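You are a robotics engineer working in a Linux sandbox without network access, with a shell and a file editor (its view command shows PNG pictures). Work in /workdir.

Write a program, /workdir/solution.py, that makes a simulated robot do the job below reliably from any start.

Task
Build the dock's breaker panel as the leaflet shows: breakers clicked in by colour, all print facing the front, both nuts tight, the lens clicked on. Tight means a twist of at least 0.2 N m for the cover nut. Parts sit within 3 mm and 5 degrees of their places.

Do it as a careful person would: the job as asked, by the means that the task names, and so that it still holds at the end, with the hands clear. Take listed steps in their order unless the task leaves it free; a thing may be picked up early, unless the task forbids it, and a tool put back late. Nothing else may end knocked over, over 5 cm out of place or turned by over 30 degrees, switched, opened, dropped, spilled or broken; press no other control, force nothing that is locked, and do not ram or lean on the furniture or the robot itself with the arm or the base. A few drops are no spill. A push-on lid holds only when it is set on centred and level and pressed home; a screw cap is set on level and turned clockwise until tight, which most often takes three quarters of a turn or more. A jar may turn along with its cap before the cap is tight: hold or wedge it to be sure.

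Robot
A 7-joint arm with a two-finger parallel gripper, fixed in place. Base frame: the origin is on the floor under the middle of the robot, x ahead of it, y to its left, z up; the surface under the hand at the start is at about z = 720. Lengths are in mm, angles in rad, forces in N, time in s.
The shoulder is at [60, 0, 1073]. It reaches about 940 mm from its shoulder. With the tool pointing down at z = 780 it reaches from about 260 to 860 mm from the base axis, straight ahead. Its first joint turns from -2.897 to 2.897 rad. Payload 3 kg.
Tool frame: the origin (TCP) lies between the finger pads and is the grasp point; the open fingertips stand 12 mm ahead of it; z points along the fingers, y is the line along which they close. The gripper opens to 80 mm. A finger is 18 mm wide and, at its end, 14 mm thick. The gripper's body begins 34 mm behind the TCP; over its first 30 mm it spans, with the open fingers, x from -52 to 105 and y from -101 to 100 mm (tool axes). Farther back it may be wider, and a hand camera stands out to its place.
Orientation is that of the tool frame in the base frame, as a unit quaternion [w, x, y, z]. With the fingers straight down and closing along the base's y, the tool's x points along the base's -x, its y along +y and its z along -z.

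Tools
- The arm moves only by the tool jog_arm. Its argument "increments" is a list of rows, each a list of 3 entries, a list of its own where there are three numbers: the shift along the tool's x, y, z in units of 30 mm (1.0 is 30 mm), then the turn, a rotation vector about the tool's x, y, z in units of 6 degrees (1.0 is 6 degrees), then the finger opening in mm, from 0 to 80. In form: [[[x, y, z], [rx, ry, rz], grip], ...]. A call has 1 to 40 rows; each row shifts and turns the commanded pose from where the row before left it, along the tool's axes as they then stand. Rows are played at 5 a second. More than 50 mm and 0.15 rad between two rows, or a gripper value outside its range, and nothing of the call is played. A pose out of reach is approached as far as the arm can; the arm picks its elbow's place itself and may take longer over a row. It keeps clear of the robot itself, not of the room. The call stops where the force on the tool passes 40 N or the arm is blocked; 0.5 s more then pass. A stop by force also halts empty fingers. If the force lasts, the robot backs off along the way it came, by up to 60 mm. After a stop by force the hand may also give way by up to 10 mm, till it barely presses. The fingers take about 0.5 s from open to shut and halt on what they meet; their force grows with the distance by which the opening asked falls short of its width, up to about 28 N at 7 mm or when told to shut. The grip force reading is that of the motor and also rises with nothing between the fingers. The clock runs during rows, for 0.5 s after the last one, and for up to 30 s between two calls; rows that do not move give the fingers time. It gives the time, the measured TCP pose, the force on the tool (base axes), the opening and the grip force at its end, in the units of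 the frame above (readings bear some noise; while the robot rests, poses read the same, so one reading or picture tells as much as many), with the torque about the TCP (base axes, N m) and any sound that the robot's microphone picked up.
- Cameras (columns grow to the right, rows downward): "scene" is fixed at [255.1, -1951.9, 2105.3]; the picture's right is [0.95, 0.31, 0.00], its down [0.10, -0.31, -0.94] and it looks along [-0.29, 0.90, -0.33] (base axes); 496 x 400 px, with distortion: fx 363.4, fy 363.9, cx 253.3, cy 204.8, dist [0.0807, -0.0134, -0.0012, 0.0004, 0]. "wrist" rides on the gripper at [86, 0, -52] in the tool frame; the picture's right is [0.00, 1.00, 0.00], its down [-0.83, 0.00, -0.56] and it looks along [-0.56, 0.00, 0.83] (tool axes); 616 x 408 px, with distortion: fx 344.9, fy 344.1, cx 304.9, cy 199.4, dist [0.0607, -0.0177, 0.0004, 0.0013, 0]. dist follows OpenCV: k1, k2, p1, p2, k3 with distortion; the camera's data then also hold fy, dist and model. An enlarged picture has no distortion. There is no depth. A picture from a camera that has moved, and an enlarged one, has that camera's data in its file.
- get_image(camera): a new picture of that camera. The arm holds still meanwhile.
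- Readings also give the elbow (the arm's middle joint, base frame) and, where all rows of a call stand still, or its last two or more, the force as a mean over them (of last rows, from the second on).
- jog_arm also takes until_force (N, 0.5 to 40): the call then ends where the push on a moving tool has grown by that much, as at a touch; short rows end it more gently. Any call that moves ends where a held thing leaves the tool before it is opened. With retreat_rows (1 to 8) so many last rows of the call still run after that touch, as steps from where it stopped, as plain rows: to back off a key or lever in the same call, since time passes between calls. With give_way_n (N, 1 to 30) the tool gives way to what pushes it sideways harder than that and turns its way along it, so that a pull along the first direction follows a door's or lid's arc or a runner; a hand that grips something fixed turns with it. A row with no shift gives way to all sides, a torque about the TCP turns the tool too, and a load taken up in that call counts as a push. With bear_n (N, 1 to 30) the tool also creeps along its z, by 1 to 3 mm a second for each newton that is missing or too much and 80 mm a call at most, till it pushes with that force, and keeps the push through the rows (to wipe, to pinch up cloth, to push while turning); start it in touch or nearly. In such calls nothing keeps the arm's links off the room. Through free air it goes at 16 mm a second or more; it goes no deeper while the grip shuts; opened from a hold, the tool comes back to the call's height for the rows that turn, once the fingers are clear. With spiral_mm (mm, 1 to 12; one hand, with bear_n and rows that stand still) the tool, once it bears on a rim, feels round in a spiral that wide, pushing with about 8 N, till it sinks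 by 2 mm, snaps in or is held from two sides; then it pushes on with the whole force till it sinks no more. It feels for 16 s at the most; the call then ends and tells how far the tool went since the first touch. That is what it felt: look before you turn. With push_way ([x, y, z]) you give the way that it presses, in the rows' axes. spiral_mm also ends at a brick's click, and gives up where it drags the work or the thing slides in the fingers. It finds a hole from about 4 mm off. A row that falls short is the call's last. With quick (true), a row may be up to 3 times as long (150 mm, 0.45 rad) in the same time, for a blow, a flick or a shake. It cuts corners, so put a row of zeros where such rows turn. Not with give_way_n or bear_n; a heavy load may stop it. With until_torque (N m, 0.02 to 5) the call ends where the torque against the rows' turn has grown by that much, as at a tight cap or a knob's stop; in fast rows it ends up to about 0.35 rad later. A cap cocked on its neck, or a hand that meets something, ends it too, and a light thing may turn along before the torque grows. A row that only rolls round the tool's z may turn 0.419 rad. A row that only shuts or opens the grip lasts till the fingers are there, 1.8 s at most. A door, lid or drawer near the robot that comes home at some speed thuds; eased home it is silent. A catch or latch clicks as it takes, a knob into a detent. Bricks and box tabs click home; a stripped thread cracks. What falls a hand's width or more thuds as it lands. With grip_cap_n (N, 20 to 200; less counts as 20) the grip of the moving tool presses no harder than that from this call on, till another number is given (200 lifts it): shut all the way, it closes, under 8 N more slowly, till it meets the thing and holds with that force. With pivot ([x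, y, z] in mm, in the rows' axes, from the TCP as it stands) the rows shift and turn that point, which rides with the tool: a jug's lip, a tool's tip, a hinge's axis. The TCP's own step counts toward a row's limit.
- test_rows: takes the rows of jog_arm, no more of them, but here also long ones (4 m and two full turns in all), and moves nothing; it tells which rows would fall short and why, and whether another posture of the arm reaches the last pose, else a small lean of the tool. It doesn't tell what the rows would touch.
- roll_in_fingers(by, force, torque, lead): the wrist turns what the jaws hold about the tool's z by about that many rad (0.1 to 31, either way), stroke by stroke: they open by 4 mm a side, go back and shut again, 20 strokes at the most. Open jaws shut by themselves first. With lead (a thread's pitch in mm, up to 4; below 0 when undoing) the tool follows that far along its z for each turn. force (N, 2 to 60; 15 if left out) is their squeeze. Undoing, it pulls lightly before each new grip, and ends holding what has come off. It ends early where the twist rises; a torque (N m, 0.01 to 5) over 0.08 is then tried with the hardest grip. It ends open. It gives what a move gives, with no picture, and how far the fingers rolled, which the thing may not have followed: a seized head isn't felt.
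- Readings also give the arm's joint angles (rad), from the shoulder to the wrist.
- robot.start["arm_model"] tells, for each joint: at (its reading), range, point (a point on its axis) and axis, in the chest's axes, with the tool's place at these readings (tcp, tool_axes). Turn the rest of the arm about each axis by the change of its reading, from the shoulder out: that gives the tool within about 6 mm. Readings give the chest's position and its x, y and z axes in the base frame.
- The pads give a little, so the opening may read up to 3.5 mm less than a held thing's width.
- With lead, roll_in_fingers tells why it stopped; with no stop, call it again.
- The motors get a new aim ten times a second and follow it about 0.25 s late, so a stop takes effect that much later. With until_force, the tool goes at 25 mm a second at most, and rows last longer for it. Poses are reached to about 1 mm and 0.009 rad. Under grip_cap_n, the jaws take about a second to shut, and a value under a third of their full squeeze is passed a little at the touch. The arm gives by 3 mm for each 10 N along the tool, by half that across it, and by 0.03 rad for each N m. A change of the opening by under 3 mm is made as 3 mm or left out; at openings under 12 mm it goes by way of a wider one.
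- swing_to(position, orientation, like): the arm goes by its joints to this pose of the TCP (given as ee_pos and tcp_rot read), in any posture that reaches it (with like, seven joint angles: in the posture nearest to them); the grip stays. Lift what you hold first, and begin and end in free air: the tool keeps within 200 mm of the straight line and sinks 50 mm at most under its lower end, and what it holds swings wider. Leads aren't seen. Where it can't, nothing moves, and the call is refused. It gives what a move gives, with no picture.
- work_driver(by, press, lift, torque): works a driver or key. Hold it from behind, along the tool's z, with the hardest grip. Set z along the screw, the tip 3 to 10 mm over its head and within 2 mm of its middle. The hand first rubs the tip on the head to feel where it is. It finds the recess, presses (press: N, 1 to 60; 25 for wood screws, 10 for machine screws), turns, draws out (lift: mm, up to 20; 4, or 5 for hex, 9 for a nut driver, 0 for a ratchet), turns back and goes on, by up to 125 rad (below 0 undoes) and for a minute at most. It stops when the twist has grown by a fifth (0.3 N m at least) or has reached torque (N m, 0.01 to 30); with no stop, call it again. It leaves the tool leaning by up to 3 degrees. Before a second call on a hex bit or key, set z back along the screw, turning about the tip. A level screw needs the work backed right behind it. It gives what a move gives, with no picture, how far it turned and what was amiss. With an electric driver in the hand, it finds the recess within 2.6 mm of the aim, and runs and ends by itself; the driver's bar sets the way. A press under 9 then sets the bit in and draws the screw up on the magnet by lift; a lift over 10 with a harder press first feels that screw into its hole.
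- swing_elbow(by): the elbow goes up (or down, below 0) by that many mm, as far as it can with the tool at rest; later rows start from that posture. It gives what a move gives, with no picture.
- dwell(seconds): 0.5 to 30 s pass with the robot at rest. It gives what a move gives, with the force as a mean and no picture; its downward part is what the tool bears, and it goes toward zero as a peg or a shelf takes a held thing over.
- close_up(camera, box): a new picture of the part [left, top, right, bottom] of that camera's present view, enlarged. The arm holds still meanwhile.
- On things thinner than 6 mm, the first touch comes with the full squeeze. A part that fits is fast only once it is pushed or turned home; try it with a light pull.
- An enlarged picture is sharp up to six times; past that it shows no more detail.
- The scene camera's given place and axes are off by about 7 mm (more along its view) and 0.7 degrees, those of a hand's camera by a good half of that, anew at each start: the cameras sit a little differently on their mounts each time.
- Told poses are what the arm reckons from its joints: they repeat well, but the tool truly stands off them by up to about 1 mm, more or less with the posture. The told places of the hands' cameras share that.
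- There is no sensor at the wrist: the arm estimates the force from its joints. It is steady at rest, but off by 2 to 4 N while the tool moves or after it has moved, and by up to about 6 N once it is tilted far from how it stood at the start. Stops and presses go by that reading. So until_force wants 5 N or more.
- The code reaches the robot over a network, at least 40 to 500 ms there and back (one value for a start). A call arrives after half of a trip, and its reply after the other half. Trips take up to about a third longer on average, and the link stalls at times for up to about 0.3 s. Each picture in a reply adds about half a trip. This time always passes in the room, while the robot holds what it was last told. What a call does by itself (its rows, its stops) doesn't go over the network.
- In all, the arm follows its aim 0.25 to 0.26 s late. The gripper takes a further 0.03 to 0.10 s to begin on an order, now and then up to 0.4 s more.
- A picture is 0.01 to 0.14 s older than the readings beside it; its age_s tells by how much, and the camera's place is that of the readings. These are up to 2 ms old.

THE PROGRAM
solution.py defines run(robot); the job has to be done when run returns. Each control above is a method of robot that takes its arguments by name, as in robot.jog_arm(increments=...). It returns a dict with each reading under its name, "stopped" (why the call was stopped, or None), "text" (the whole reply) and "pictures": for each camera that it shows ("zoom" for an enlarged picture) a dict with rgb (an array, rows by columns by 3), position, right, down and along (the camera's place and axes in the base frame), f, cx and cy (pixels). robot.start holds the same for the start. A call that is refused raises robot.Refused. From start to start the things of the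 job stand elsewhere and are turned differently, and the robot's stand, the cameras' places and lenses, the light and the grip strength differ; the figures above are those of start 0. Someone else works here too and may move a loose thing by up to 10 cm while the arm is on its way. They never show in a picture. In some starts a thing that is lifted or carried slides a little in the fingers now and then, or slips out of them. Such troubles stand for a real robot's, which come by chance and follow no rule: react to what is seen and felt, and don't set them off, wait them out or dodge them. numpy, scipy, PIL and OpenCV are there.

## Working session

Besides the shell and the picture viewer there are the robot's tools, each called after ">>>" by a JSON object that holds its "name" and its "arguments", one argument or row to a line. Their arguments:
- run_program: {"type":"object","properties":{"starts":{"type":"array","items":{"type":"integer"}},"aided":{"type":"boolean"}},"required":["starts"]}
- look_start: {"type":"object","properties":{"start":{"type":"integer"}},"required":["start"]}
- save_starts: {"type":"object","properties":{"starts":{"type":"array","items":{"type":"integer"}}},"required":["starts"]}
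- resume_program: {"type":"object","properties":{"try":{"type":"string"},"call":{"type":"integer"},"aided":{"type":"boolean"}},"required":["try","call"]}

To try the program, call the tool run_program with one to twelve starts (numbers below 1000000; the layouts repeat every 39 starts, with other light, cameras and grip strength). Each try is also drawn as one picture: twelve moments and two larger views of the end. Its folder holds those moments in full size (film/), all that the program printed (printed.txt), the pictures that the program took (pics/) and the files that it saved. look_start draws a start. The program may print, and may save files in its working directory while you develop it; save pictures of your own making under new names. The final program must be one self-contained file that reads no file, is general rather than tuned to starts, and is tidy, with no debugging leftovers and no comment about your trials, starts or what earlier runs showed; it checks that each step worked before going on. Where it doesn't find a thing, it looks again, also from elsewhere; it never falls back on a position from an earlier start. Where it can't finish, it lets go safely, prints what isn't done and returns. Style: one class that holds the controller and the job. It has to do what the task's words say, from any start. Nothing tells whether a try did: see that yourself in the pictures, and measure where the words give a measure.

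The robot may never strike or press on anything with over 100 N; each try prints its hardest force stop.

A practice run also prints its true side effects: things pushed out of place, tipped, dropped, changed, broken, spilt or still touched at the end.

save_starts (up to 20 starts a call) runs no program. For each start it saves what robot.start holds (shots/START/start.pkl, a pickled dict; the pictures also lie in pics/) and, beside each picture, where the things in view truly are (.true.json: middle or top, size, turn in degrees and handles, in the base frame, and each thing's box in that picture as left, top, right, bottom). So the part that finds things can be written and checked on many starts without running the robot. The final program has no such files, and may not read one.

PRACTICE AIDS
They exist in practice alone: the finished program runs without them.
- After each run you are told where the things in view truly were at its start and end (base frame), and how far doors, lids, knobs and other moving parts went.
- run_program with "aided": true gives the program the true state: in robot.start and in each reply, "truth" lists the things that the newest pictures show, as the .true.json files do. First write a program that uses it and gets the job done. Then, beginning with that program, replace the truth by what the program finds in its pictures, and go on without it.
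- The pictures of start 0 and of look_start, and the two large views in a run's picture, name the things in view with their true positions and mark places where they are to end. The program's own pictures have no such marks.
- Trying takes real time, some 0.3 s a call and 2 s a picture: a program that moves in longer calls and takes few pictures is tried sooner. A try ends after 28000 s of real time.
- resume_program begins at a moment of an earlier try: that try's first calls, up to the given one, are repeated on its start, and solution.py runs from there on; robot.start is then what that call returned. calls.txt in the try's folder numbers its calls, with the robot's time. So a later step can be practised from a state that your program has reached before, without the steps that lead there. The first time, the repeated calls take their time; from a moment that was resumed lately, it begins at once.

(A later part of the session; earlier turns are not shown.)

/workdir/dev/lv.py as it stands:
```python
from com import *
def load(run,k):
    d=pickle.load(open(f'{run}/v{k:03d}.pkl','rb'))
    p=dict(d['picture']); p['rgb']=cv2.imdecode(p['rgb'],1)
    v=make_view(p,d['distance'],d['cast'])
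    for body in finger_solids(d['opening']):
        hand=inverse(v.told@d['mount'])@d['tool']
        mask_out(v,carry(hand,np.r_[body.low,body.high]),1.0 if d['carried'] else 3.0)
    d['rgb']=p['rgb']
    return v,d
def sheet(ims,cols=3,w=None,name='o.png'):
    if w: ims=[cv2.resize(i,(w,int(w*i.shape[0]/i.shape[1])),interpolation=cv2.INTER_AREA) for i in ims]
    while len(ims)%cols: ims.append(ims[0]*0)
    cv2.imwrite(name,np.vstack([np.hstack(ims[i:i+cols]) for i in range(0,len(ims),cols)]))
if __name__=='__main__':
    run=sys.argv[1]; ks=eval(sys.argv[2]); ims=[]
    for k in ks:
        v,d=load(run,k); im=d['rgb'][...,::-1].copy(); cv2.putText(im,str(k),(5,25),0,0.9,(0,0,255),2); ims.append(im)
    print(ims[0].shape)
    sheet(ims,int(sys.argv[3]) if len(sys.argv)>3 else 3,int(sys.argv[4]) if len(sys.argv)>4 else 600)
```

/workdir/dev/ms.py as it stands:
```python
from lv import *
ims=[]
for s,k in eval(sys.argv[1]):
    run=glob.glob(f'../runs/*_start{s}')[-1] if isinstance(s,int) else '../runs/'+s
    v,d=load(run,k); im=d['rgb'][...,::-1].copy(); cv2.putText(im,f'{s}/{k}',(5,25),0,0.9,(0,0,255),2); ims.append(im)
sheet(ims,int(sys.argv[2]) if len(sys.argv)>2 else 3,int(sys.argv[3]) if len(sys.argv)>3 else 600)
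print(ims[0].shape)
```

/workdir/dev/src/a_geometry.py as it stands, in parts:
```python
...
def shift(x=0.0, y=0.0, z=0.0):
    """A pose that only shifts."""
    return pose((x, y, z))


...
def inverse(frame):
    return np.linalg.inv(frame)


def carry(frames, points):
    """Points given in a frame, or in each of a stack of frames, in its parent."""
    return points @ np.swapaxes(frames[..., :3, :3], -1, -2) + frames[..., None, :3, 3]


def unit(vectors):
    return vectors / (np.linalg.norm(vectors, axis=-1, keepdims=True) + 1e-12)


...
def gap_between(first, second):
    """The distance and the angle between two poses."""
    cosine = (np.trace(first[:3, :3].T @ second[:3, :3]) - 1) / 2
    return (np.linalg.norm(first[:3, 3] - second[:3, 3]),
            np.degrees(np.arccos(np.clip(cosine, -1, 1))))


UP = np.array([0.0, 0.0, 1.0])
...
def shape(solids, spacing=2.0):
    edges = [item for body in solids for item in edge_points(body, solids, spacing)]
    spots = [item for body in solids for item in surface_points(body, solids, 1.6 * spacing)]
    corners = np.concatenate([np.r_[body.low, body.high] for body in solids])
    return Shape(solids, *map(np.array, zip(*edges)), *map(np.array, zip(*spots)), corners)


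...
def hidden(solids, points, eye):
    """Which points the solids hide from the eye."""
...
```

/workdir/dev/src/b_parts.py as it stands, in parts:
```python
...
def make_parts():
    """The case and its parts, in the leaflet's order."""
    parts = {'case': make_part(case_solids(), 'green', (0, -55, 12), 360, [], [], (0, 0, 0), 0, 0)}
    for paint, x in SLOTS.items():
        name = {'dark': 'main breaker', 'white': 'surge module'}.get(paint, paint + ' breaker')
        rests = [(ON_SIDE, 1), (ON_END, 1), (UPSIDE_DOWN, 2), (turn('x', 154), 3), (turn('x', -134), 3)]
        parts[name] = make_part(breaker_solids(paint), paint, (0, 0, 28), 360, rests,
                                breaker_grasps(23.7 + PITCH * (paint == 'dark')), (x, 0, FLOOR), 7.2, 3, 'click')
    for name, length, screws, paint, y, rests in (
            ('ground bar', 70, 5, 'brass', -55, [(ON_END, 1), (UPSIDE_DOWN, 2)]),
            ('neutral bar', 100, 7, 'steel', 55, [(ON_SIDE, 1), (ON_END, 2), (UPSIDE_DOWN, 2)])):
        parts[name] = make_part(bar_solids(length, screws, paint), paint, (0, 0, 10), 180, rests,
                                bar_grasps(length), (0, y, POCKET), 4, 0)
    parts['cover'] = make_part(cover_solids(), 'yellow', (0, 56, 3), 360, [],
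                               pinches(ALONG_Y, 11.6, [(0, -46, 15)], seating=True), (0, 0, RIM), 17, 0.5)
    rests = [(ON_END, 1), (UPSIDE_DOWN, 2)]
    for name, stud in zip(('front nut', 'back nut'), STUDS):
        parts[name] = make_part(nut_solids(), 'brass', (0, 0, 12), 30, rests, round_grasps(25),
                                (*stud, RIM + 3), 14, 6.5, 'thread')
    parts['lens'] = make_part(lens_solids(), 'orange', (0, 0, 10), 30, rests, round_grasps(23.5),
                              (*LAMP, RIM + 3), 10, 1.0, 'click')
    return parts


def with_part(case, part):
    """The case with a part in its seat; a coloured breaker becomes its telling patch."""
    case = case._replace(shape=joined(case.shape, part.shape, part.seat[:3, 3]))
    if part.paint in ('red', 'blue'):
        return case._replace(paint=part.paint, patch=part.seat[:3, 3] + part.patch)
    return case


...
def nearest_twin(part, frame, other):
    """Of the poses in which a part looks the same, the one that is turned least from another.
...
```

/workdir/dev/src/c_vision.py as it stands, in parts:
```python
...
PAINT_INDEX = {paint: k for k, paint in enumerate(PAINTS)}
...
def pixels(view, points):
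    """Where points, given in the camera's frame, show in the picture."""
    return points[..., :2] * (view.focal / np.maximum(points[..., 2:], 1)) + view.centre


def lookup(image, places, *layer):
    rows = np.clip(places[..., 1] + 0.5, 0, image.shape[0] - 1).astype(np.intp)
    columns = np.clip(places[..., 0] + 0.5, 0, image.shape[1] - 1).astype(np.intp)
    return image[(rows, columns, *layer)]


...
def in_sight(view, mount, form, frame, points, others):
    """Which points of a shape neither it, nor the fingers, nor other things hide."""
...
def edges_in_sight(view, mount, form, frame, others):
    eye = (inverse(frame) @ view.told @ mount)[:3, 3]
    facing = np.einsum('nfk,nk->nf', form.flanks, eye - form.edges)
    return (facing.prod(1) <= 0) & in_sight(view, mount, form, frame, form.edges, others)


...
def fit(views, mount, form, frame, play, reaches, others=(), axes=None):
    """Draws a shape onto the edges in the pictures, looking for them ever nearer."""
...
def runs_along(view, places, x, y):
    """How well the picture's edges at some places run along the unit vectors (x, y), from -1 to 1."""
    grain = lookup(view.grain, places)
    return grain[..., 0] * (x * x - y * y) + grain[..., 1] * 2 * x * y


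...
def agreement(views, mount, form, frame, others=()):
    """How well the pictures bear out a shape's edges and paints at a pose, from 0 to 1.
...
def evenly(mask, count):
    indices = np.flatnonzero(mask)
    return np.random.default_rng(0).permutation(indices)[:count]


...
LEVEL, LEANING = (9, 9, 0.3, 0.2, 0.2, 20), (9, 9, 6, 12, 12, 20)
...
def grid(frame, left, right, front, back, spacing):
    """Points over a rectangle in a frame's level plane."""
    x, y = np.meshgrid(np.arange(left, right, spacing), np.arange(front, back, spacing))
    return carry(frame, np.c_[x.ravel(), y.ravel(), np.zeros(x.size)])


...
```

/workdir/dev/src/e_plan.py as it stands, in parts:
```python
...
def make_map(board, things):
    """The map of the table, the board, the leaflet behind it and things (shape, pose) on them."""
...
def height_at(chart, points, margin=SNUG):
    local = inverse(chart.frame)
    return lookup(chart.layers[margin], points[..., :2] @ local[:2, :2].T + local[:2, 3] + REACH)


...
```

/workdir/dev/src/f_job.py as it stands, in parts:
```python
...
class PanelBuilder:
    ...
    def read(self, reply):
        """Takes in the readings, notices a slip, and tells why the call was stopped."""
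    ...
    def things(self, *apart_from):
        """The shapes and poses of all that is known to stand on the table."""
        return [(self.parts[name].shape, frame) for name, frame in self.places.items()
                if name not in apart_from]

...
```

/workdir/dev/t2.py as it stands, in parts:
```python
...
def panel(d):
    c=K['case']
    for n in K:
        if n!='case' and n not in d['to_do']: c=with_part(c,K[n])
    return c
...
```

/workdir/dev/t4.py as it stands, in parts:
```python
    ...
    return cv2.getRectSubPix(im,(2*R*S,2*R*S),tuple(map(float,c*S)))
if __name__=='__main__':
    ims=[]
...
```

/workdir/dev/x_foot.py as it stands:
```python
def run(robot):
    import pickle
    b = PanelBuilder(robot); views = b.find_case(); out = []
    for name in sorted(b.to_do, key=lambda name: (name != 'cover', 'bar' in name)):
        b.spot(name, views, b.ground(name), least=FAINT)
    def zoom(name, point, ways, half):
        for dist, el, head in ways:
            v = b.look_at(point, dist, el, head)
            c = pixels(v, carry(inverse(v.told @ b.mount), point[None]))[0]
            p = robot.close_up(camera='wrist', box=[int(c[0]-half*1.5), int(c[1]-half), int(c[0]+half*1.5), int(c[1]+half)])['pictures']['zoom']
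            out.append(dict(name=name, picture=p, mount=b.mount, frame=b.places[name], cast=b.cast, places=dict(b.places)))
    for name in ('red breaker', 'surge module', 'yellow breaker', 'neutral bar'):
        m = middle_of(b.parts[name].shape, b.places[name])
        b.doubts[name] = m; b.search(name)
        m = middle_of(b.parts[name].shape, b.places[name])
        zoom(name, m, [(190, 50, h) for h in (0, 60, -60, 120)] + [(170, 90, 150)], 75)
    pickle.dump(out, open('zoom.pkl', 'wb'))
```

View /workdir/dev/o.png

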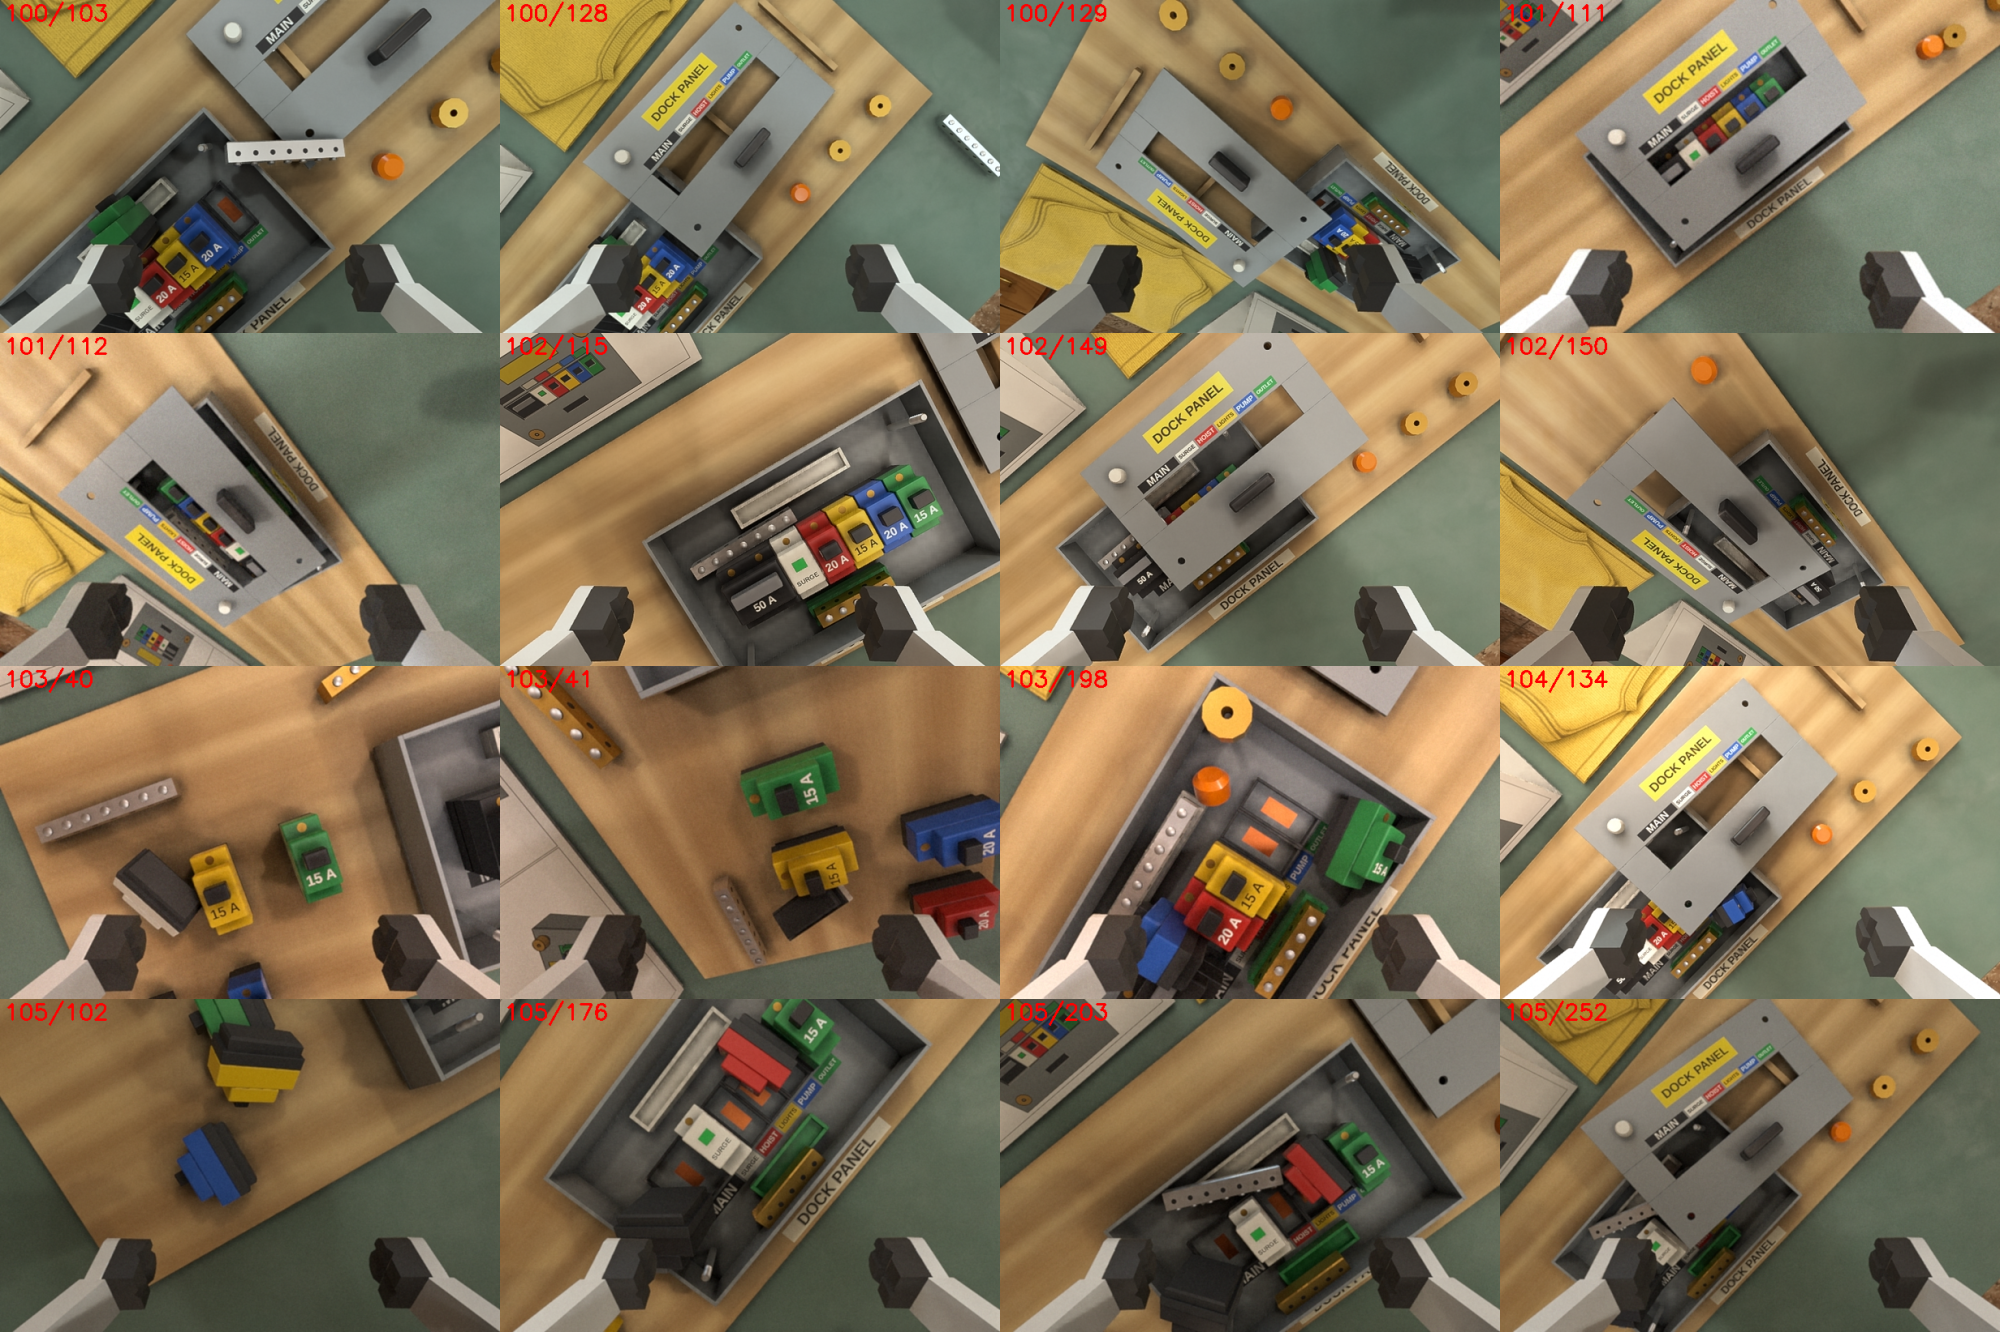

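```bash
cd /workdir/dev; cat > cases.py <<'E'
from t2 import *
CASES=[(100,37,'main breaker'),(100,79,'green breaker'),(103,90,'blue breaker'),(103,108,'green breaker'),(104,67,'blue breaker'),(104,94,'green breaker'),(105,37,'main breaker'),(105,70,'red breaker'),
(100,104,'neutral bar'),(100,129,'cover'),(101,112,'cover'),(102,116,'neutral bar'),(102,150,'cover'),(103,41,'surge module'),(103,199,'lens'),(104,135,'cover'),(105,103,'yellow breaker'),(105,177,'ground bar'),(105,204,'neutral bar'),(105,253,'cover'),
(100,161,'back nut'),(100,225,'lens'),(101,141,'front nut'),(101,175,'back nut'),(101,209,'lens'),(102,168,'front nut'),(104,161,'back nut'),(104,212,'lens')]
def get(s,k,name,n=2):
    run=glob.glob(f'../runs/*_start{s}')[-1]
    L=[load(run,j) for j in range(k-n+1,k+1)]; d=L[-1][1]
    C=panel(d); others=[((C if m=='case' else K[m]).shape,T) for m,T in d['places'].items() if m!=name]
    # the point looked at
    A=np.zeros((3,3));b=np.zeros(3)
    for v,_ in L:
        M=np.eye(3)-np.outer(v.told[:3,2],v.told[:3,2]);A+=M;b+=M@v.told[:3,3]
    return [v for v,_ in L],d,others,np.linalg.solve(A,b),[x['rgb'] for _,x in L]
def draw(v,rgb,mount,form,T,S=2,half=110,text=''):
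    im=cv2.resize(rgb[...,::-1],None,fx=S,fy=S,interpolation=cv2.INTER_CUBIC)
    c=np.array(im.shape[1::-1])//2
    if T is not None:
        m=edges_in_sight(v._replace(clear=v.clear*0+1),mount,form,T,())
        P=np.int32((pixels(v,carry(inverse(v.told@mount)@T,form.edges[m]))+.5)*S)
        for x,y in P: cv2.circle(im,(int(x),int(y)),1,(255,0,255),-1)
        if len(P): c=(P.min(0)+P.max(0))//2; half=max(half,np.ptp(P,axis=0).max()//2//S+15)
    im=cv2.resize(cv2.getRectSubPix(im,(int(2*half*S),)*2,tuple(map(float,c))),(300,300),interpolation=cv2.INTER_AREA)
    cv2.putText(im,text,(3,18),0,.55,(0,255,255),2); return im
E
python ms.py "[(100,160),(100,224),(101,140),(101,174),(101,208),(102,167),(104,160),(104,211),(103,89),(103,90),(104,67),(105,103)]" 4 500
```

```text
(411, 616, 3)
```

View /workdir/dev/o.png

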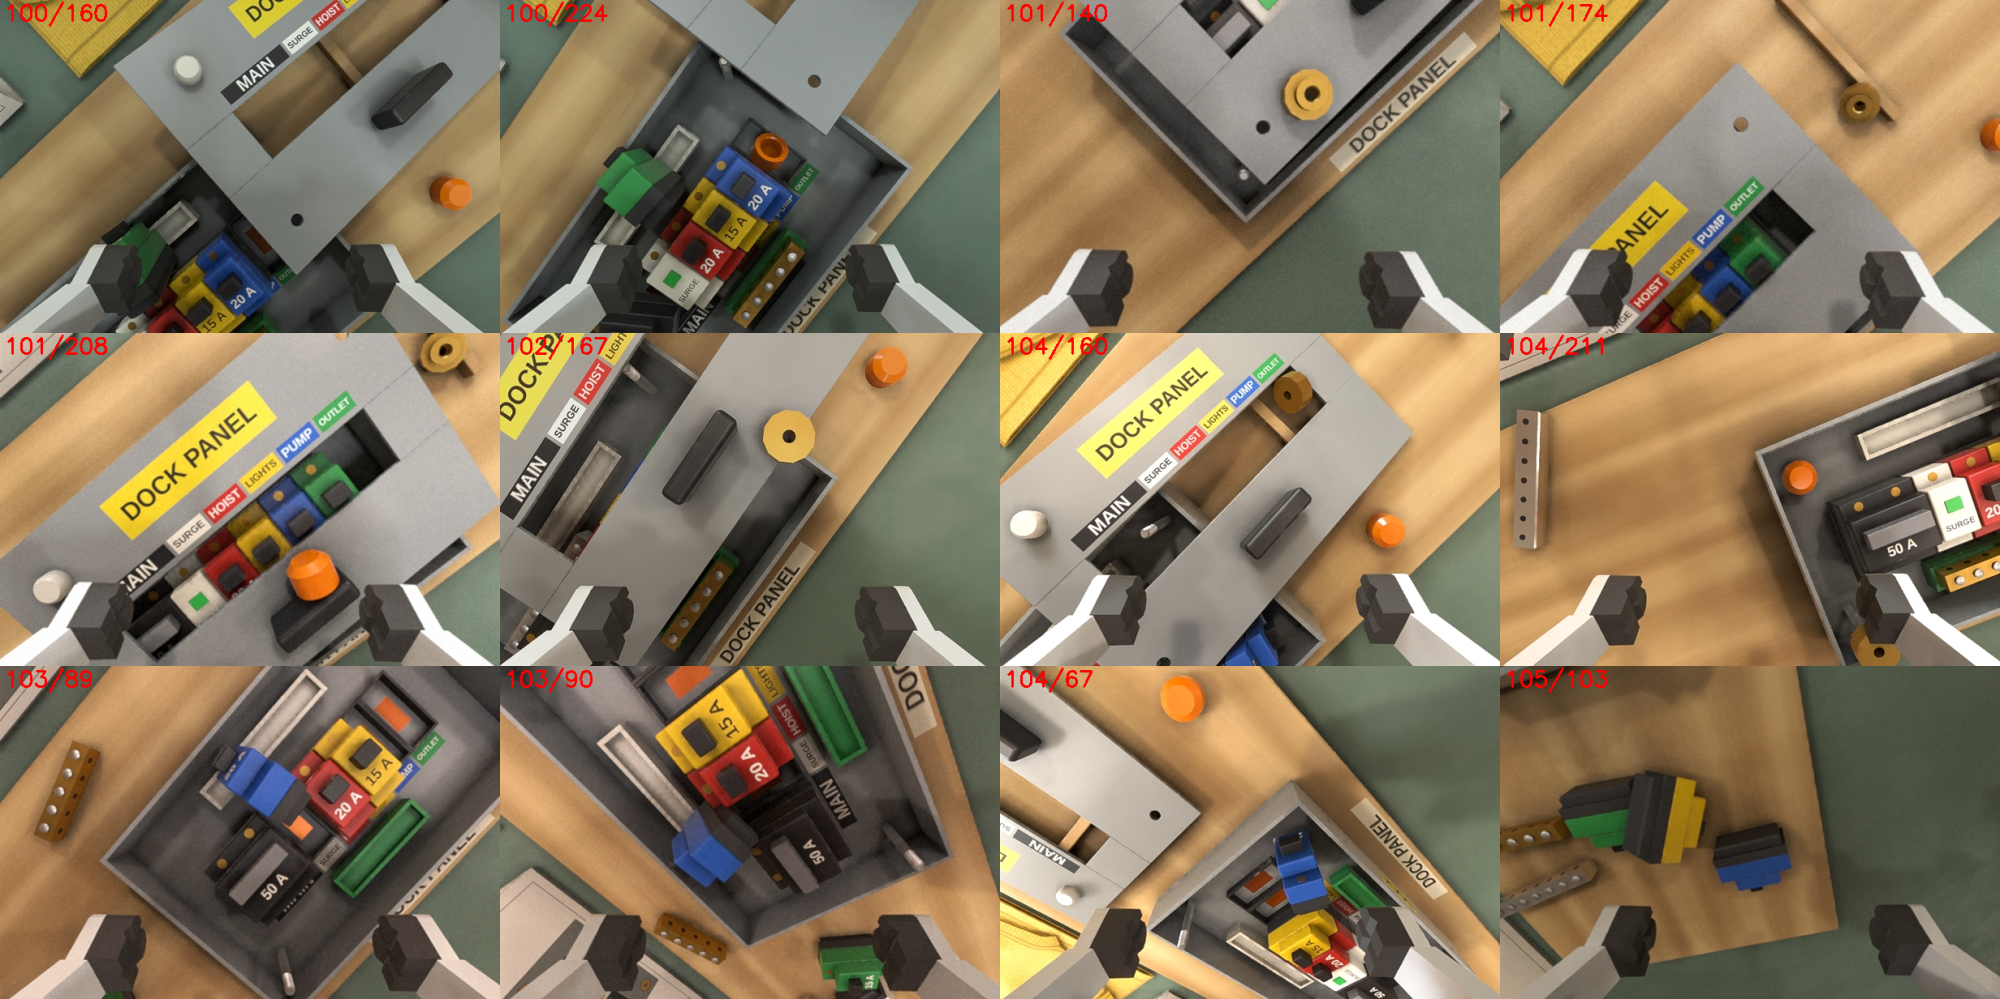

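```bash
cd /workdir/dev; cat > tum.py <<'E'
from cases import *
SIDES = unit(np.array([way for way in np.ndindex(5, 5, 5) if np.abs(np.subtract(way, 2)).max() == 2]) - 2.0)

def aspect(form, side):
    eye = side * 1e4
    top = (form.normals @ side > 0.3) & ~hidden(form.solids, form.spots, eye)
    spots = np.concatenate([evenly(top & (form.paints == paint), 2 + int(np.sqrt(count)))
                            for paint, count in zip(*np.unique(form.paints[top], return_counts=True))])
    edges = evenly((np.abs(form.tangents @ side) < 0.8) & ~hidden(form.solids, form.edges, eye)
                   & ((form.flanks @ side).prod(1) <= 0), 60)
    return (np.float32(form.spots[spots]), np.array([PAINT_INDEX[paint] for paint in form.paints[spots]]),
            np.float32(form.edges[edges]), np.float32(form.tangents[edges]))

def rough2(views, mount, sides, aspects, frames, base=0.25):
    sums = np.zeros((4, len(frames)))
    for view in views:
        local = np.float32(inverse(view.told @ mount) @ frames)
        nearest = (np.einsum('nij,ni->nj', local[:, :3, :3], local[:, :3, 3]) @ sides.T).argmin(1)
        for k, (spots, layers, edges, tangents) in enumerate(aspects):
            some = nearest == k
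            frames_ = local[some]
            places = pixels(view, carry(frames_, spots))
            clear = lookup(view.clear, places)
            sums[:2, some] += (clear * lookup(view.paints, places, layers)).mean(1), clear.mean(1)
            seen = carry(frames_, edges)
            places = pixels(view, seen)
            t = tangents @ np.swapaxes(frames_[:, :3, :3], 1, 2)
            x, y = np.moveaxis(unit(t[..., :2] - seen[..., :2] * t[..., 2:] / seen[..., 2:]), 2, 0)
            clear = lookup(view.clear, places)
            sums[2:, some] += (clear * runs_along(view, places, x, y)).mean(1), clear.mean(1)
    return sums[0] / (sums[1] + 0.15) * (base + sums[2] / (sums[3] + 0.15))

def tumbles(views, mount, part, points, N=60000, keep=600, rounds=(4, 3, 2.5, 2, 1.5, 1, 0.7), count=12):
    form, random = part.shape, np.random.default_rng(0)
    aspects = [aspect(form, side) for side in SIDES]
    sums = np.zeros((2, len(points)))
    for view in views:
        places = pixels(view, carry(inverse(view.told @ mount), points))
        likeness = cv2.blur(np.ascontiguousarray(view.paints[..., PAINT_INDEX[part.paint]]), (9, 9))
        sums += lookup(view.clear, places) * np.array([lookup(likeness, places), np.ones(len(points))])
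    likeness = sums[0] / (sums[1] + 0.5)
    w = likeness ** 4
    centres = points[random.choice(len(points), N, p=w / w.sum())]
    turns = Rotation.random(N, random_state=0)
    if len(part.rests) == 1:
        turns = Rotation.from_rotvec(random.normal(size=(N, 3)) * (.15, .15, 0)) * Rotation.from_rotvec(np.outer(random.uniform(-1,1,N), UP))
    size = np.linalg.norm(form.corners - part.patch, axis=1).mean()
    frames = np.tile(np.eye(4), (N, 1, 1)); frames[:, :3, :3] = turns.as_matrix(); frames[:, :3, 3] = centres
    off = shift(*-np.array(part.patch))
    for spread in (*rounds, 0):
        scores = rough2(views, mount, SIDES, aspects, frames @ off)
        order = np.argsort(-scores)
        cells = np.c_[frames[order, :3, 3] // 25, np.round(frames[order, :3, 2]), np.round(frames[order, :3, 0])]
        cells = np.unique(cells, axis=0, return_inverse=True)[1].ravel()
        ranks = np.empty(len(cells), int); by = np.argsort(cells, kind='stable'); ranks[by] = np.arange(len(by)) - np.searchsorted(cells[by], cells[by])
        frames = frames[order[ranks < 4][:keep]]
        if spread:
            steps = np.tile(np.eye(4), (30, len(frames), 1, 1)); n = 29 * len(frames)
            steps[1:, :, :3, :3] = Rotation.from_rotvec(random.normal(size=(n, 3)) * spread / size).as_matrix().reshape(29, -1, 3, 3)
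            steps[1:, :, :3, 3] = random.normal(size=(29, len(frames), 3)) * spread * 0.7
            frames = (frames @ steps).reshape(-1, 4, 4)
    found = []
    for frame in frames @ off:
        if all(far > 12 or turned > 20 for far, turned in (gap_between(frame, nearest_twin(part, other, frame)) for other in found)):
            found.append(frame)
            if len(found) == count: break
    return found
if __name__=='__main__':
  ims=[]
  for i in eval(sys.argv[1]):
    s,k,name=CASES[i]; views,d,others,P,rgbs=get(s,k,name); part=K[name]; t0=time.time()
    g=grid(shift(*P[:2]),-130,130,-130,130,4); pts=np.concatenate([g+UP*z for z in range(724,805,5)])
    F=tumbles(views,d['mount'],part,pts); t1=time.time()
    R=[fit(views,d['mount'],part.shape,f,LEANING,(4,3,2,2,1.2,.8),others)[0] for f in F]
    A=[agreement(views,d['mount'],part.shape,f,others) for f in R]; b=int(np.argmax(A)); L=inverse(d['board'])@R[b]
    print(i,s,k,name,'best#',b,np.array(A),vec(L),'%.0f %.0f s'%(t1-t0,time.time()-t1),flush=True)
    ims+=[draw(v,r,d['mount'],part.shape,R[b],text=f'{i} {name} {A[b]:.2f}') for v,r in zip(views,rgbs)]
  sheet(ims,6,name=sys.argv[2] if len(sys.argv)>2 else 'o.png')
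E
export OMP_NUM_THREADS=1; (python tum.py "range(0,9)" o.png > a.txt 2>&1 &  python tum.py "range(9,20)" o2.png > b.txt 2>&1; wait); cat a.txt b.txt
```

```text
0 100 37 main breaker best# 5 [0.28 0.31 0.29 0.28 0.32 0.35 0.35 0.27 0.27 0.31 0.31 0.3 ] [-38.     0.28  20.75 175.19   2.    -6.4 ] 4 1 s
1 100 79 green breaker best# 0 [0.31 0.27 0.25 0.27 0.26 0.3  0.24 0.27 0.26 0.2  0.25 0.22] [-10.54 -83.95   2.62 -95.55 -63.3  -36.8 ] 3 1 s
2 103 90 blue breaker best# 0 [0.43 0.25 0.22 0.21 0.2  0.23 0.22 0.24 0.24 0.26 0.21 0.2 ] [-25.4   18.16  35.19 -70.75  -1.54  12.46] 3 1 s
3 103 108 green breaker best# 0 [0.66 0.38 0.29 0.4  0.   0.3  0.29 0.28 0.29 0.26 0.29 0.29] [ 62.84 -45.95  23.31  -1.43  64.24 -63.23] 3 1 s
4 104 67 blue breaker best# 0 [0.52 0.3  0.31 0.3  0.26 0.34 0.26 0.34 0.25 0.23 0.21 0.24] [ 61.75 -35.85  31.7  -57.29  88.51 -86.08] 3 1 s
5 104 94 green breaker best# 1 [0.25 0.28 0.27 0.26 0.27 0.23 0.21 0.26 0.2  0.21 0.25 0.22] [-17.02 -81.53   4.99 -55.06 103.9   81.87] 3 1 s
6 105 37 main breaker best# 1 [0.35 0.51 0.27 0.33 0.28 0.33 0.37 0.31 0.29 0.3  0.27 0.31] [156.63  28.07   7.12  96.36 -92.04 -50.56] 3 1 s
7 105 70 red breaker best# 4 [0.57 0.36 0.32 0.3  0.58 0.25 0.23 0.29 0.29 0.3  0.28 0.22] [  35.76   29.33   49.49   18.19 -150.58   51.22] 3 1 s
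8 100 104 neutral bar best# 9 [0.49 0.49 0.46 0.41 0.46 0.29 0.33 0.43 0.39 0.5  0.27 0.31] [146.12   2.51  28.57 -85.95  44.42 -18.56] 4 1 s
9 100 129 cover best# 0 [0.72 0.24 0.26 0.27 0.21 0.21 0.2  0.19 0.22 0.22 0.18 0.29] [209.72  61.9   28.33  -0.05  13.4    0.71] 4 1 s
10 101 112 cover best# 0 [0.68 0.31 0.31 0.19 0.21 0.22 0.27 0.19 0.18 0.18 0.21 0.19] [25.26 14.82 52.29  6.28  2.35  0.8 ] 4 1 s
11 102 116 neutral bar best# 9 [0.56 0.59 0.   0.   0.   0.   0.56 0.4  0.47 0.62 0.24 0.41] [   0.76   47.73   17.07   -0.55 -130.09 -123.6 ] 3 0 s
12 102 150 cover best# 0 [0.67 0.32 0.29 0.27 0.19 0.19 0.18 0.19 0.2  0.18 0.18 0.22] [85.95 38.66 54.26 -0.42 -0.1   0.1 ] 4 1 s
13 103 41 surge module best# 0 [0.42 0.32 0.36 0.31 0.28 0.26 0.29 0.29 0.34 0.38 0.26 0.27] [-142.82  167.77   44.72   29.14   15.15  -93.08] 3 0 s
14 103 199 lens best# 0 [0. 0. 0. 0. 0. 0. 0. 0. 0. 0. 0. 0.] [  67.     48.28   21.72 -159.62   -8.64    8.91] 3 0 s
15 104 135 cover best# 0 [0.65 0.26 0.27 0.21 0.21 0.26 0.2  0.24 0.17 0.18 0.19 0.2 ] [157.33  50.61  33.16   0.04  15.79  -1.3 ] 4 1 s
16 105 103 yellow breaker best# 0 [0.68 0.63 0.36 0.54 0.26 0.28 0.32 0.24 0.26 0.27 0.26 0.25] [-207.63   -0.75   40.1   127.07   91.43  -76.2 ] 4 1 s
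17 105 177 ground bar best# 0 [0.62 0.39 0.39 0.36 0.48 0.31 0.34 0.33 0.37 0.3  0.34 0.34] [ -19.04  -59.51   22.82    0.01  139.35 -113.22] 3 0 s
18 105 204 neutral bar best# 1 [0.49 0.51 0.46 0.39 0.37 0.51 0.51 0.32 0.26 0.26 0.44 0.4 ] [   5.19   63.71   18.56    1.69  140.12 -111.99] 3 1 s
19 105 253 cover best# 0 [0.72 0.32 0.27 0.2  0.22 0.21 0.23 0.3  0.16 0.2  0.19 0.27] [138.75  42.26  37.73  -1.01  16.4   -6.84] 4 1 s
```

View /workdir/dev/o.png

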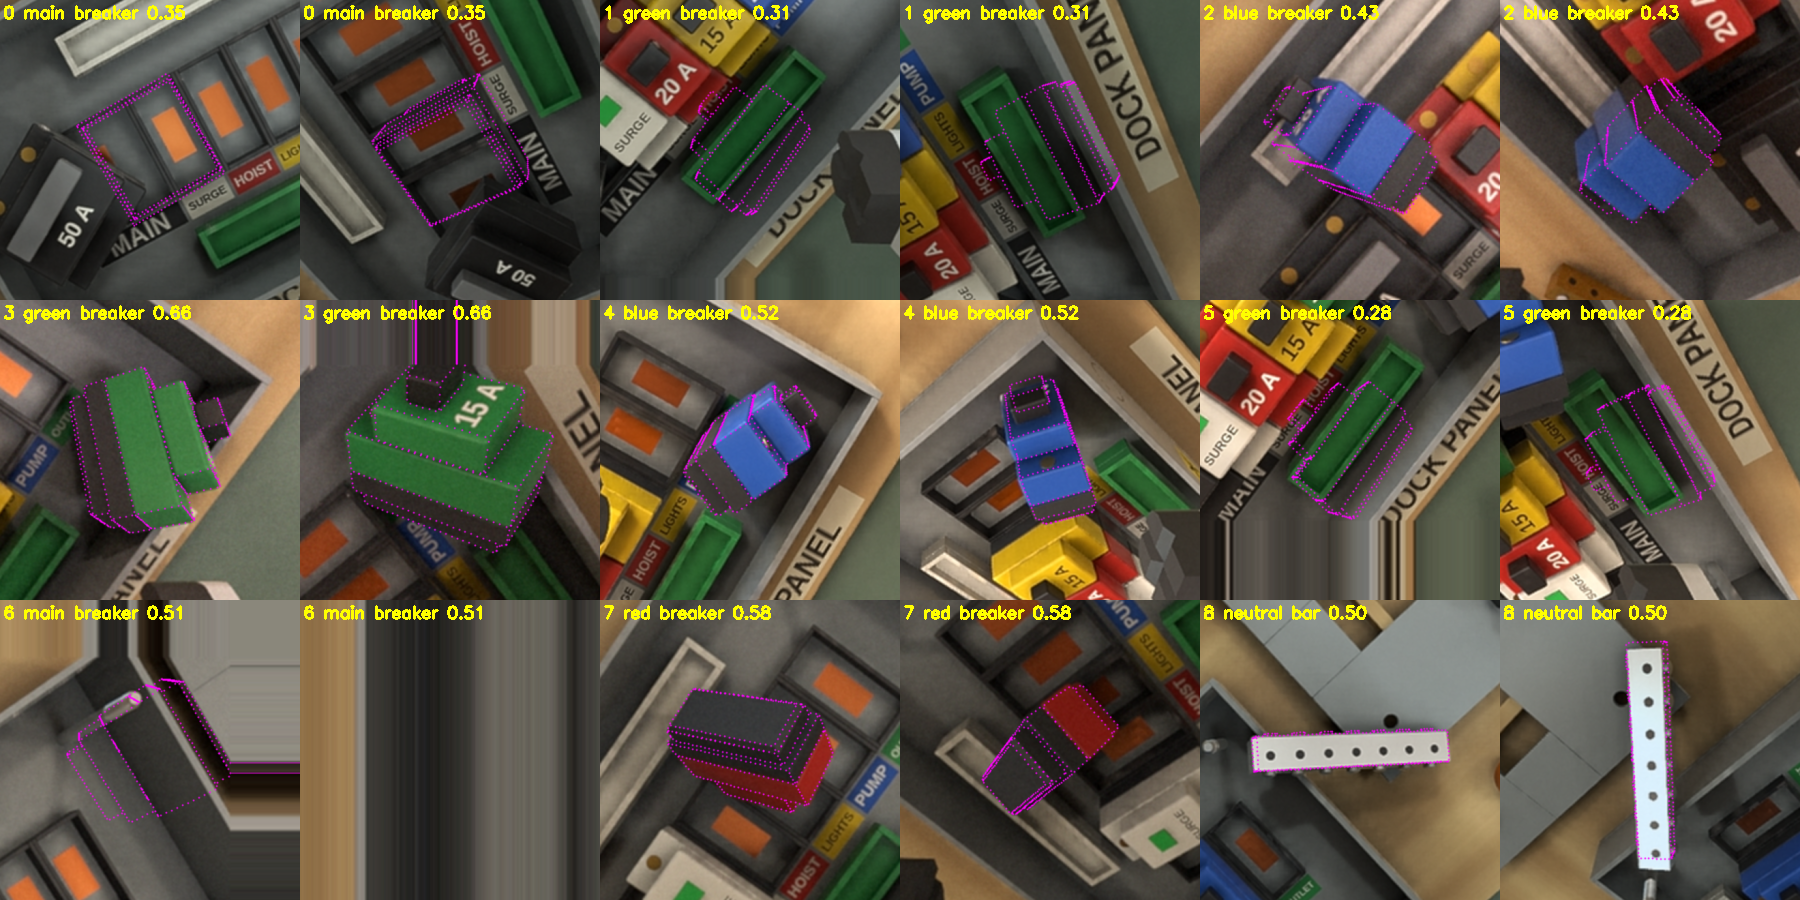

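View /workdir/dev/o2.png

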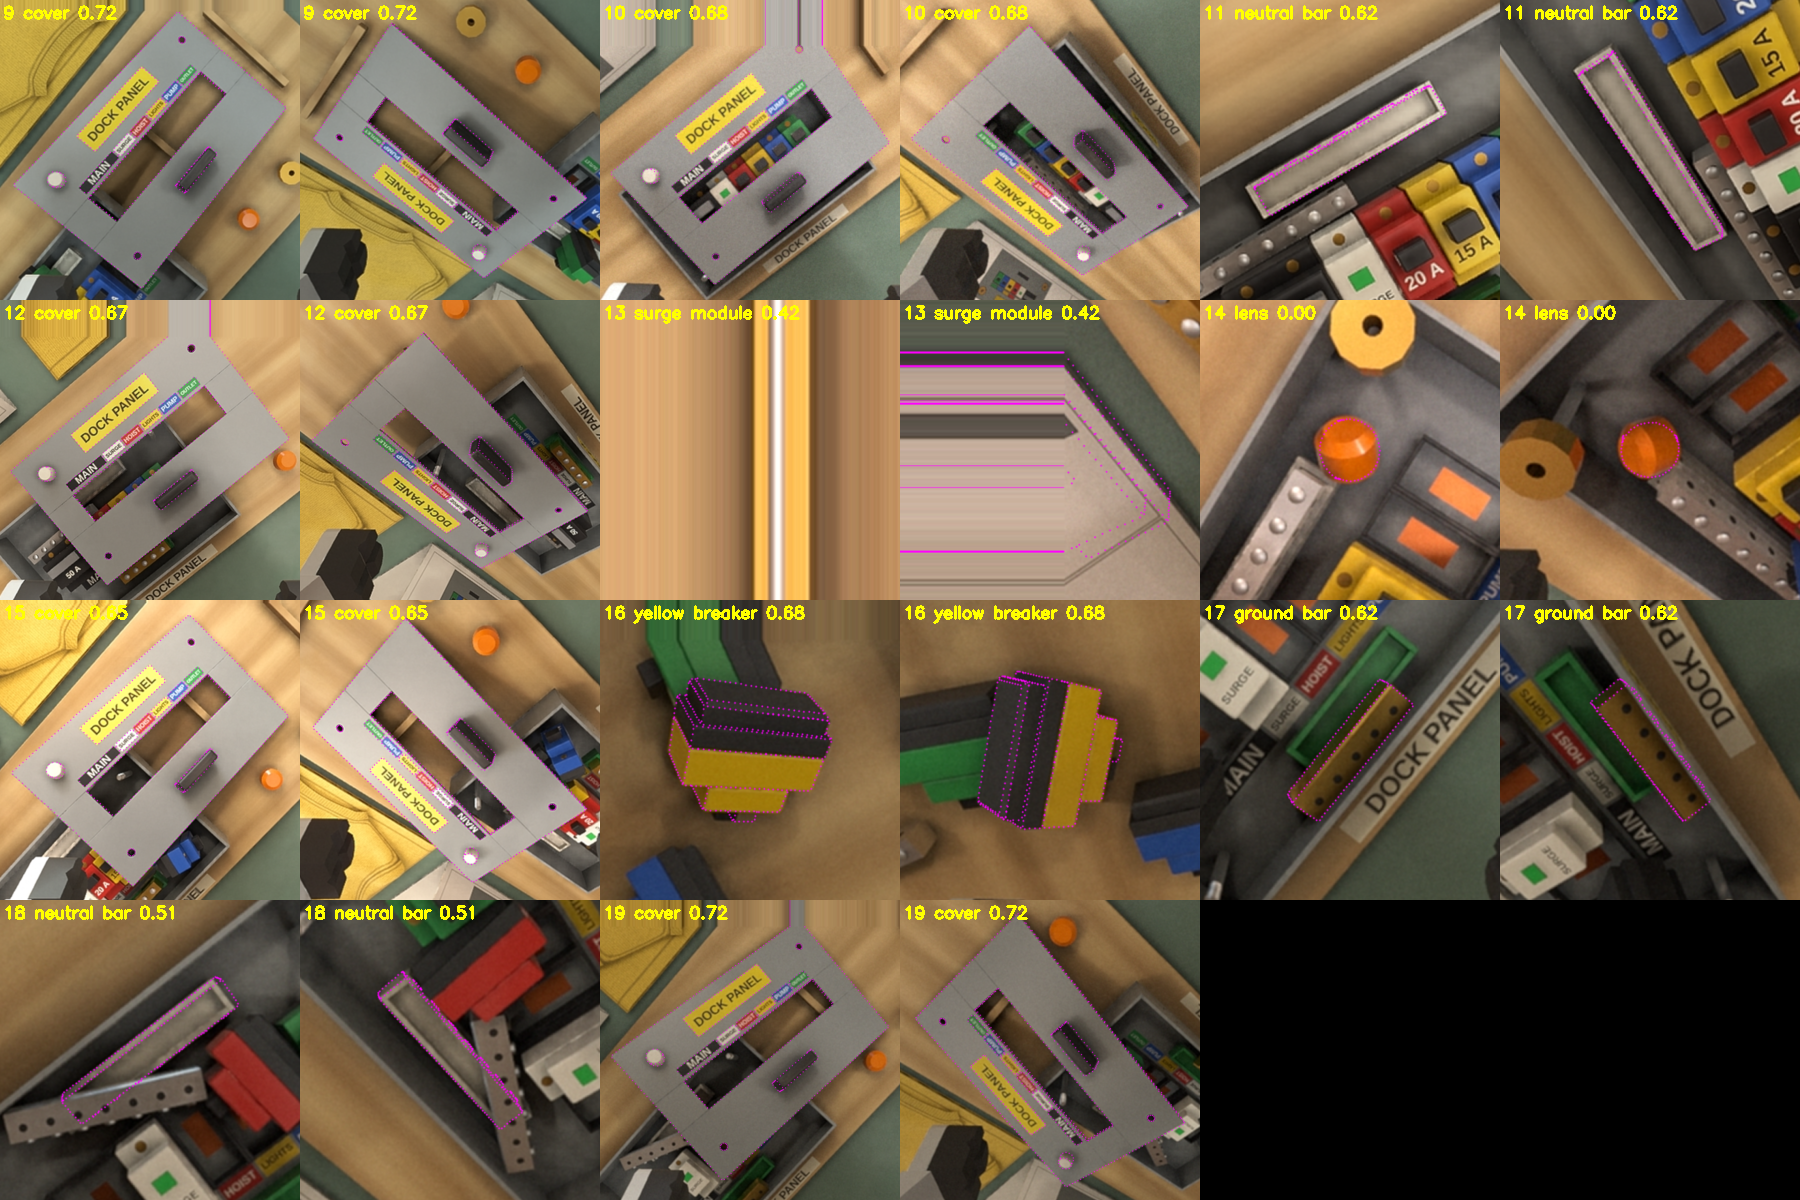

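```bash
cd /workdir/dev; python - <<'E'
import re
s=open('tum.py').read()
s=s.replace("def tumbles(views, mount, part, points, N=60000, keep=600,","""def plausible(chart, form, frames):
    some = evenly(np.ones(len(form.spots), bool), 60)
    points = carry(np.float32(frames), np.float32(form.spots[some] - 1.5 * form.normals[some]))
    sunk = (points[..., 2] < height_at(chart, points)).mean(-1)
    afloat = (points[..., 2] - height_at(chart, points, ROOMY)).min(-1)
    return np.exp(-SUNK * sunk - np.maximum(afloat - 6, 0) / 20)
SUNK=3
def unexplained(view, mount, things):
    paints, grain = view.paints.copy(), np.ones(view.clear.shape, np.uint8)
    for k, (form, frame) in enumerate(things):
        local, others = inverse(view.told @ mount) @ frame, things[:k] + things[k + 1:]
        shown = in_sight(view, mount, form, frame, form.spots, others)
        for paint in set(form.paints):
            known = np.zeros_like(grain)
            for x, y in np.int32(pixels(view, carry(local, form.spots[shown & (form.paints == paint)]))):
                cv2.circle(known, (x, y), int(4.5 * view.focal / local[2, 3]), 1, -1)
            for p in {'white':('white','steel'),'grey':('grey','steel')}.get(paint,(paint,)):
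                paints[known > 0, PAINT_INDEX[p]] *= 0.5
        shown = edges_in_sight(view, mount, form, frame, others)
        for ends in np.int32(pixels(view, carry(local, np.stack([form.edges[shown] + side * form.tangents[shown] for side in (-2, 2)], 1)))):
            cv2.line(grain, *ends.tolist(), 0, 5)
    return view._replace(paints=paints, grain=view.grain * grain[..., None])

def tumbles(views, mount, part, points, chart, N=200000, keep=1000,""")
s=s.replace("scores = rough2(views, mount, SIDES, aspects, frames @ off)","scores = rough2(views, mount, SIDES, aspects, frames @ off) * plausible(chart, form, frames @ off)")
s=s.replace("F=tumbles(views,d['mount'],part,pts)","chart=make_map(d['board'],others); h=height_at(chart,pts); pts=pts[(pts[:,2]>h+3)&(pts[:,2]<height_at(chart,pts,WIDE)+35)]; F=tumbles([unexplained(v,d['mount'],others) for v in views],d['mount'],part,pts,chart)")
s=s.replace("A=[agreement(views,d['mount'],part.shape,f,others) for f in R]","A=[agreement(views,d['mount'],part.shape,f,others)*plausible(chart,part.shape,f) for f in R]")
s=s.replace("sums[0] / (sums[1] + 0.15) * (base + sums[2] / (sums[3] + 0.15))","sums[0] / (sums[1] + 0.6) * (base + sums[2] / (sums[3] + 0.6))")
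open('tum.py','w').write(s)
E
export OMP_NUM_THREADS=1; (python tum.py "range(0,9)" o.png > a.txt 2>&1 &  python tum.py "range(9,20)" o2.png > b.txt 2>&1; wait); cat a.txt b.txt
```

```text
0 100 37 main breaker best# 8 [0.3  0.32 0.29 0.27 0.24 0.32 0.21 0.34 0.58 0.3  0.24 0.29] [-83.61  -1.64  12.58   0.58   0.12  30.59] 11 1 s
1 100 79 green breaker best# 0 [0.56 0.24 0.26 0.18 0.29 0.21 0.18 0.23 0.22 0.18 0.2  0.23] [ 12.04  32.05  42.21   5.92 121.12 128.02] 9 1 s
2 103 90 blue breaker best# 0 [0.4  0.23 0.22 0.22 0.2  0.19 0.2  0.25 0.18 0.21 0.17 0.15] [-23.84  19.59  34.67 -68.59  -4.01   5.5 ] 10 1 s
3 103 108 green breaker best# 0 [0.66 0.34 0.29 0.27 0.24 0.21 0.25 0.19 0.26 0.28 0.23 0.29] [ 62.84 -45.95  23.31  -1.43  64.24 -63.23] 10 1 s
4 104 67 blue breaker best# 0 [0.5  0.31 0.24 0.22 0.25 0.23 0.27 0.25 0.2  0.19 0.21 0.19] [ 62.19 -35.96  31.65 -56.66  87.62 -85.92] 9 1 s
5 104 94 green breaker best# 3 [0.18 0.23 0.18 0.24 0.21 0.15 0.15 0.15 0.18 0.14 0.2  0.18] [ 60.31  36.12  81.56   5.52 158.42 -82.47] 11 1 s
6 105 37 main breaker best# 2 [0.28 0.27 0.32 0.3  0.26 0.27 0.27 0.31 0.24 0.22 0.26 0.26] [-75.16   3.68  35.29  38.47 -80.9   23.07] 11 1 s
7 105 70 red breaker best# 0 [0.58 0.24 0.39 0.21 0.23 0.25 0.22 0.26 0.24 0.19 0.15 0.2 ] [  35.83   29.17   49.83   18.45 -150.62   50.87] 11 1 s
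8 100 104 neutral bar best# 0 [0.4  0.38 0.37 0.36 0.3  0.31 0.29 0.22 0.32 0.35 0.37 0.25] [156.4   15.28  32.57  89.45 -16.73 -47.66] 10 0 s
9 100 129 cover best# 0 [0.72 0.31 0.2  0.28 0.17 0.14 0.18 0.17 0.14 0.09 0.12 0.13] [209.72  61.9   28.33  -0.05  13.4    0.71] 12 1 s
10 101 112 cover best# 0 [0.68 0.3  0.28 0.18 0.19 0.16 0.16 0.28 0.17 0.16 0.18 0.29] [25.26 14.82 52.29  6.28  2.35  0.8 ] 11 1 s
11 102 116 neutral bar best# 4 [0.37 0.36 0.24 0.35 0.42 0.38 0.3  0.3  0.32 0.31 0.31 0.28] [ -54.26  190.39   19.98 -168.54   -0.62    0.38] 10 1 s
12 102 150 cover best# 0 [0.67 0.19 0.18 0.18 0.18 0.23 0.15 0.15 0.18 0.14 0.19 0.14] [85.95 38.66 54.26 -0.42 -0.1   0.1 ] 11 1 s
13 103 41 surge module best# 0 [0.52 0.34 0.05 0.24 0.24 0.17 0.17 0.18 0.23 0.32 0.18 0.29] [-285.94   41.45   37.29   30.34 -131.21    9.08] 10 0 s
14 103 199 lens best# 8 [0.15 0.21 0.18 0.24 0.23 0.24 0.08 0.17 0.35 0.19 0.25 0.24] [ 66.85 175.33  12.25 -44.54  19.71  39.42] 10 0 s
15 104 135 cover best# 0 [0.65 0.23 0.19 0.27 0.17 0.11 0.11 0.14 0.12 0.13 0.12 0.14] [157.33  50.61  33.16   0.04  15.79  -1.3 ] 13 2 s
16 105 103 yellow breaker best# 0 [0.65 0.34 0.3  0.3  0.2  0.29 0.15 0.2  0.21 0.17 0.14 0.23] [-207.63   -0.75   40.1   127.07   91.42  -76.2 ] 10 1 s
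17 105 177 ground bar best# 4 [0.43 0.47 0.25 0.35 0.51 0.28 0.27 0.35 0.29 0.4  0.35 0.23] [ -19.04  -59.49   22.78    0.07  139.36 -113.14] 9 0 s
18 105 204 neutral bar best# 5 [0.32 0.36 0.36 0.31 0.26 0.39 0.27 0.34 0.3  0.27 0.35 0.24] [ -42.9   202.28   32.06    3.18 -164.35   73.  ] 9 0 s
19 105 253 cover best# 0 [0.65 0.34 0.3  0.2  0.16 0.18 0.17 0.17 0.14 0.16 0.18 0.16] [138.74  42.26  37.73  -1.01  16.4   -6.84] 11 1 s
```

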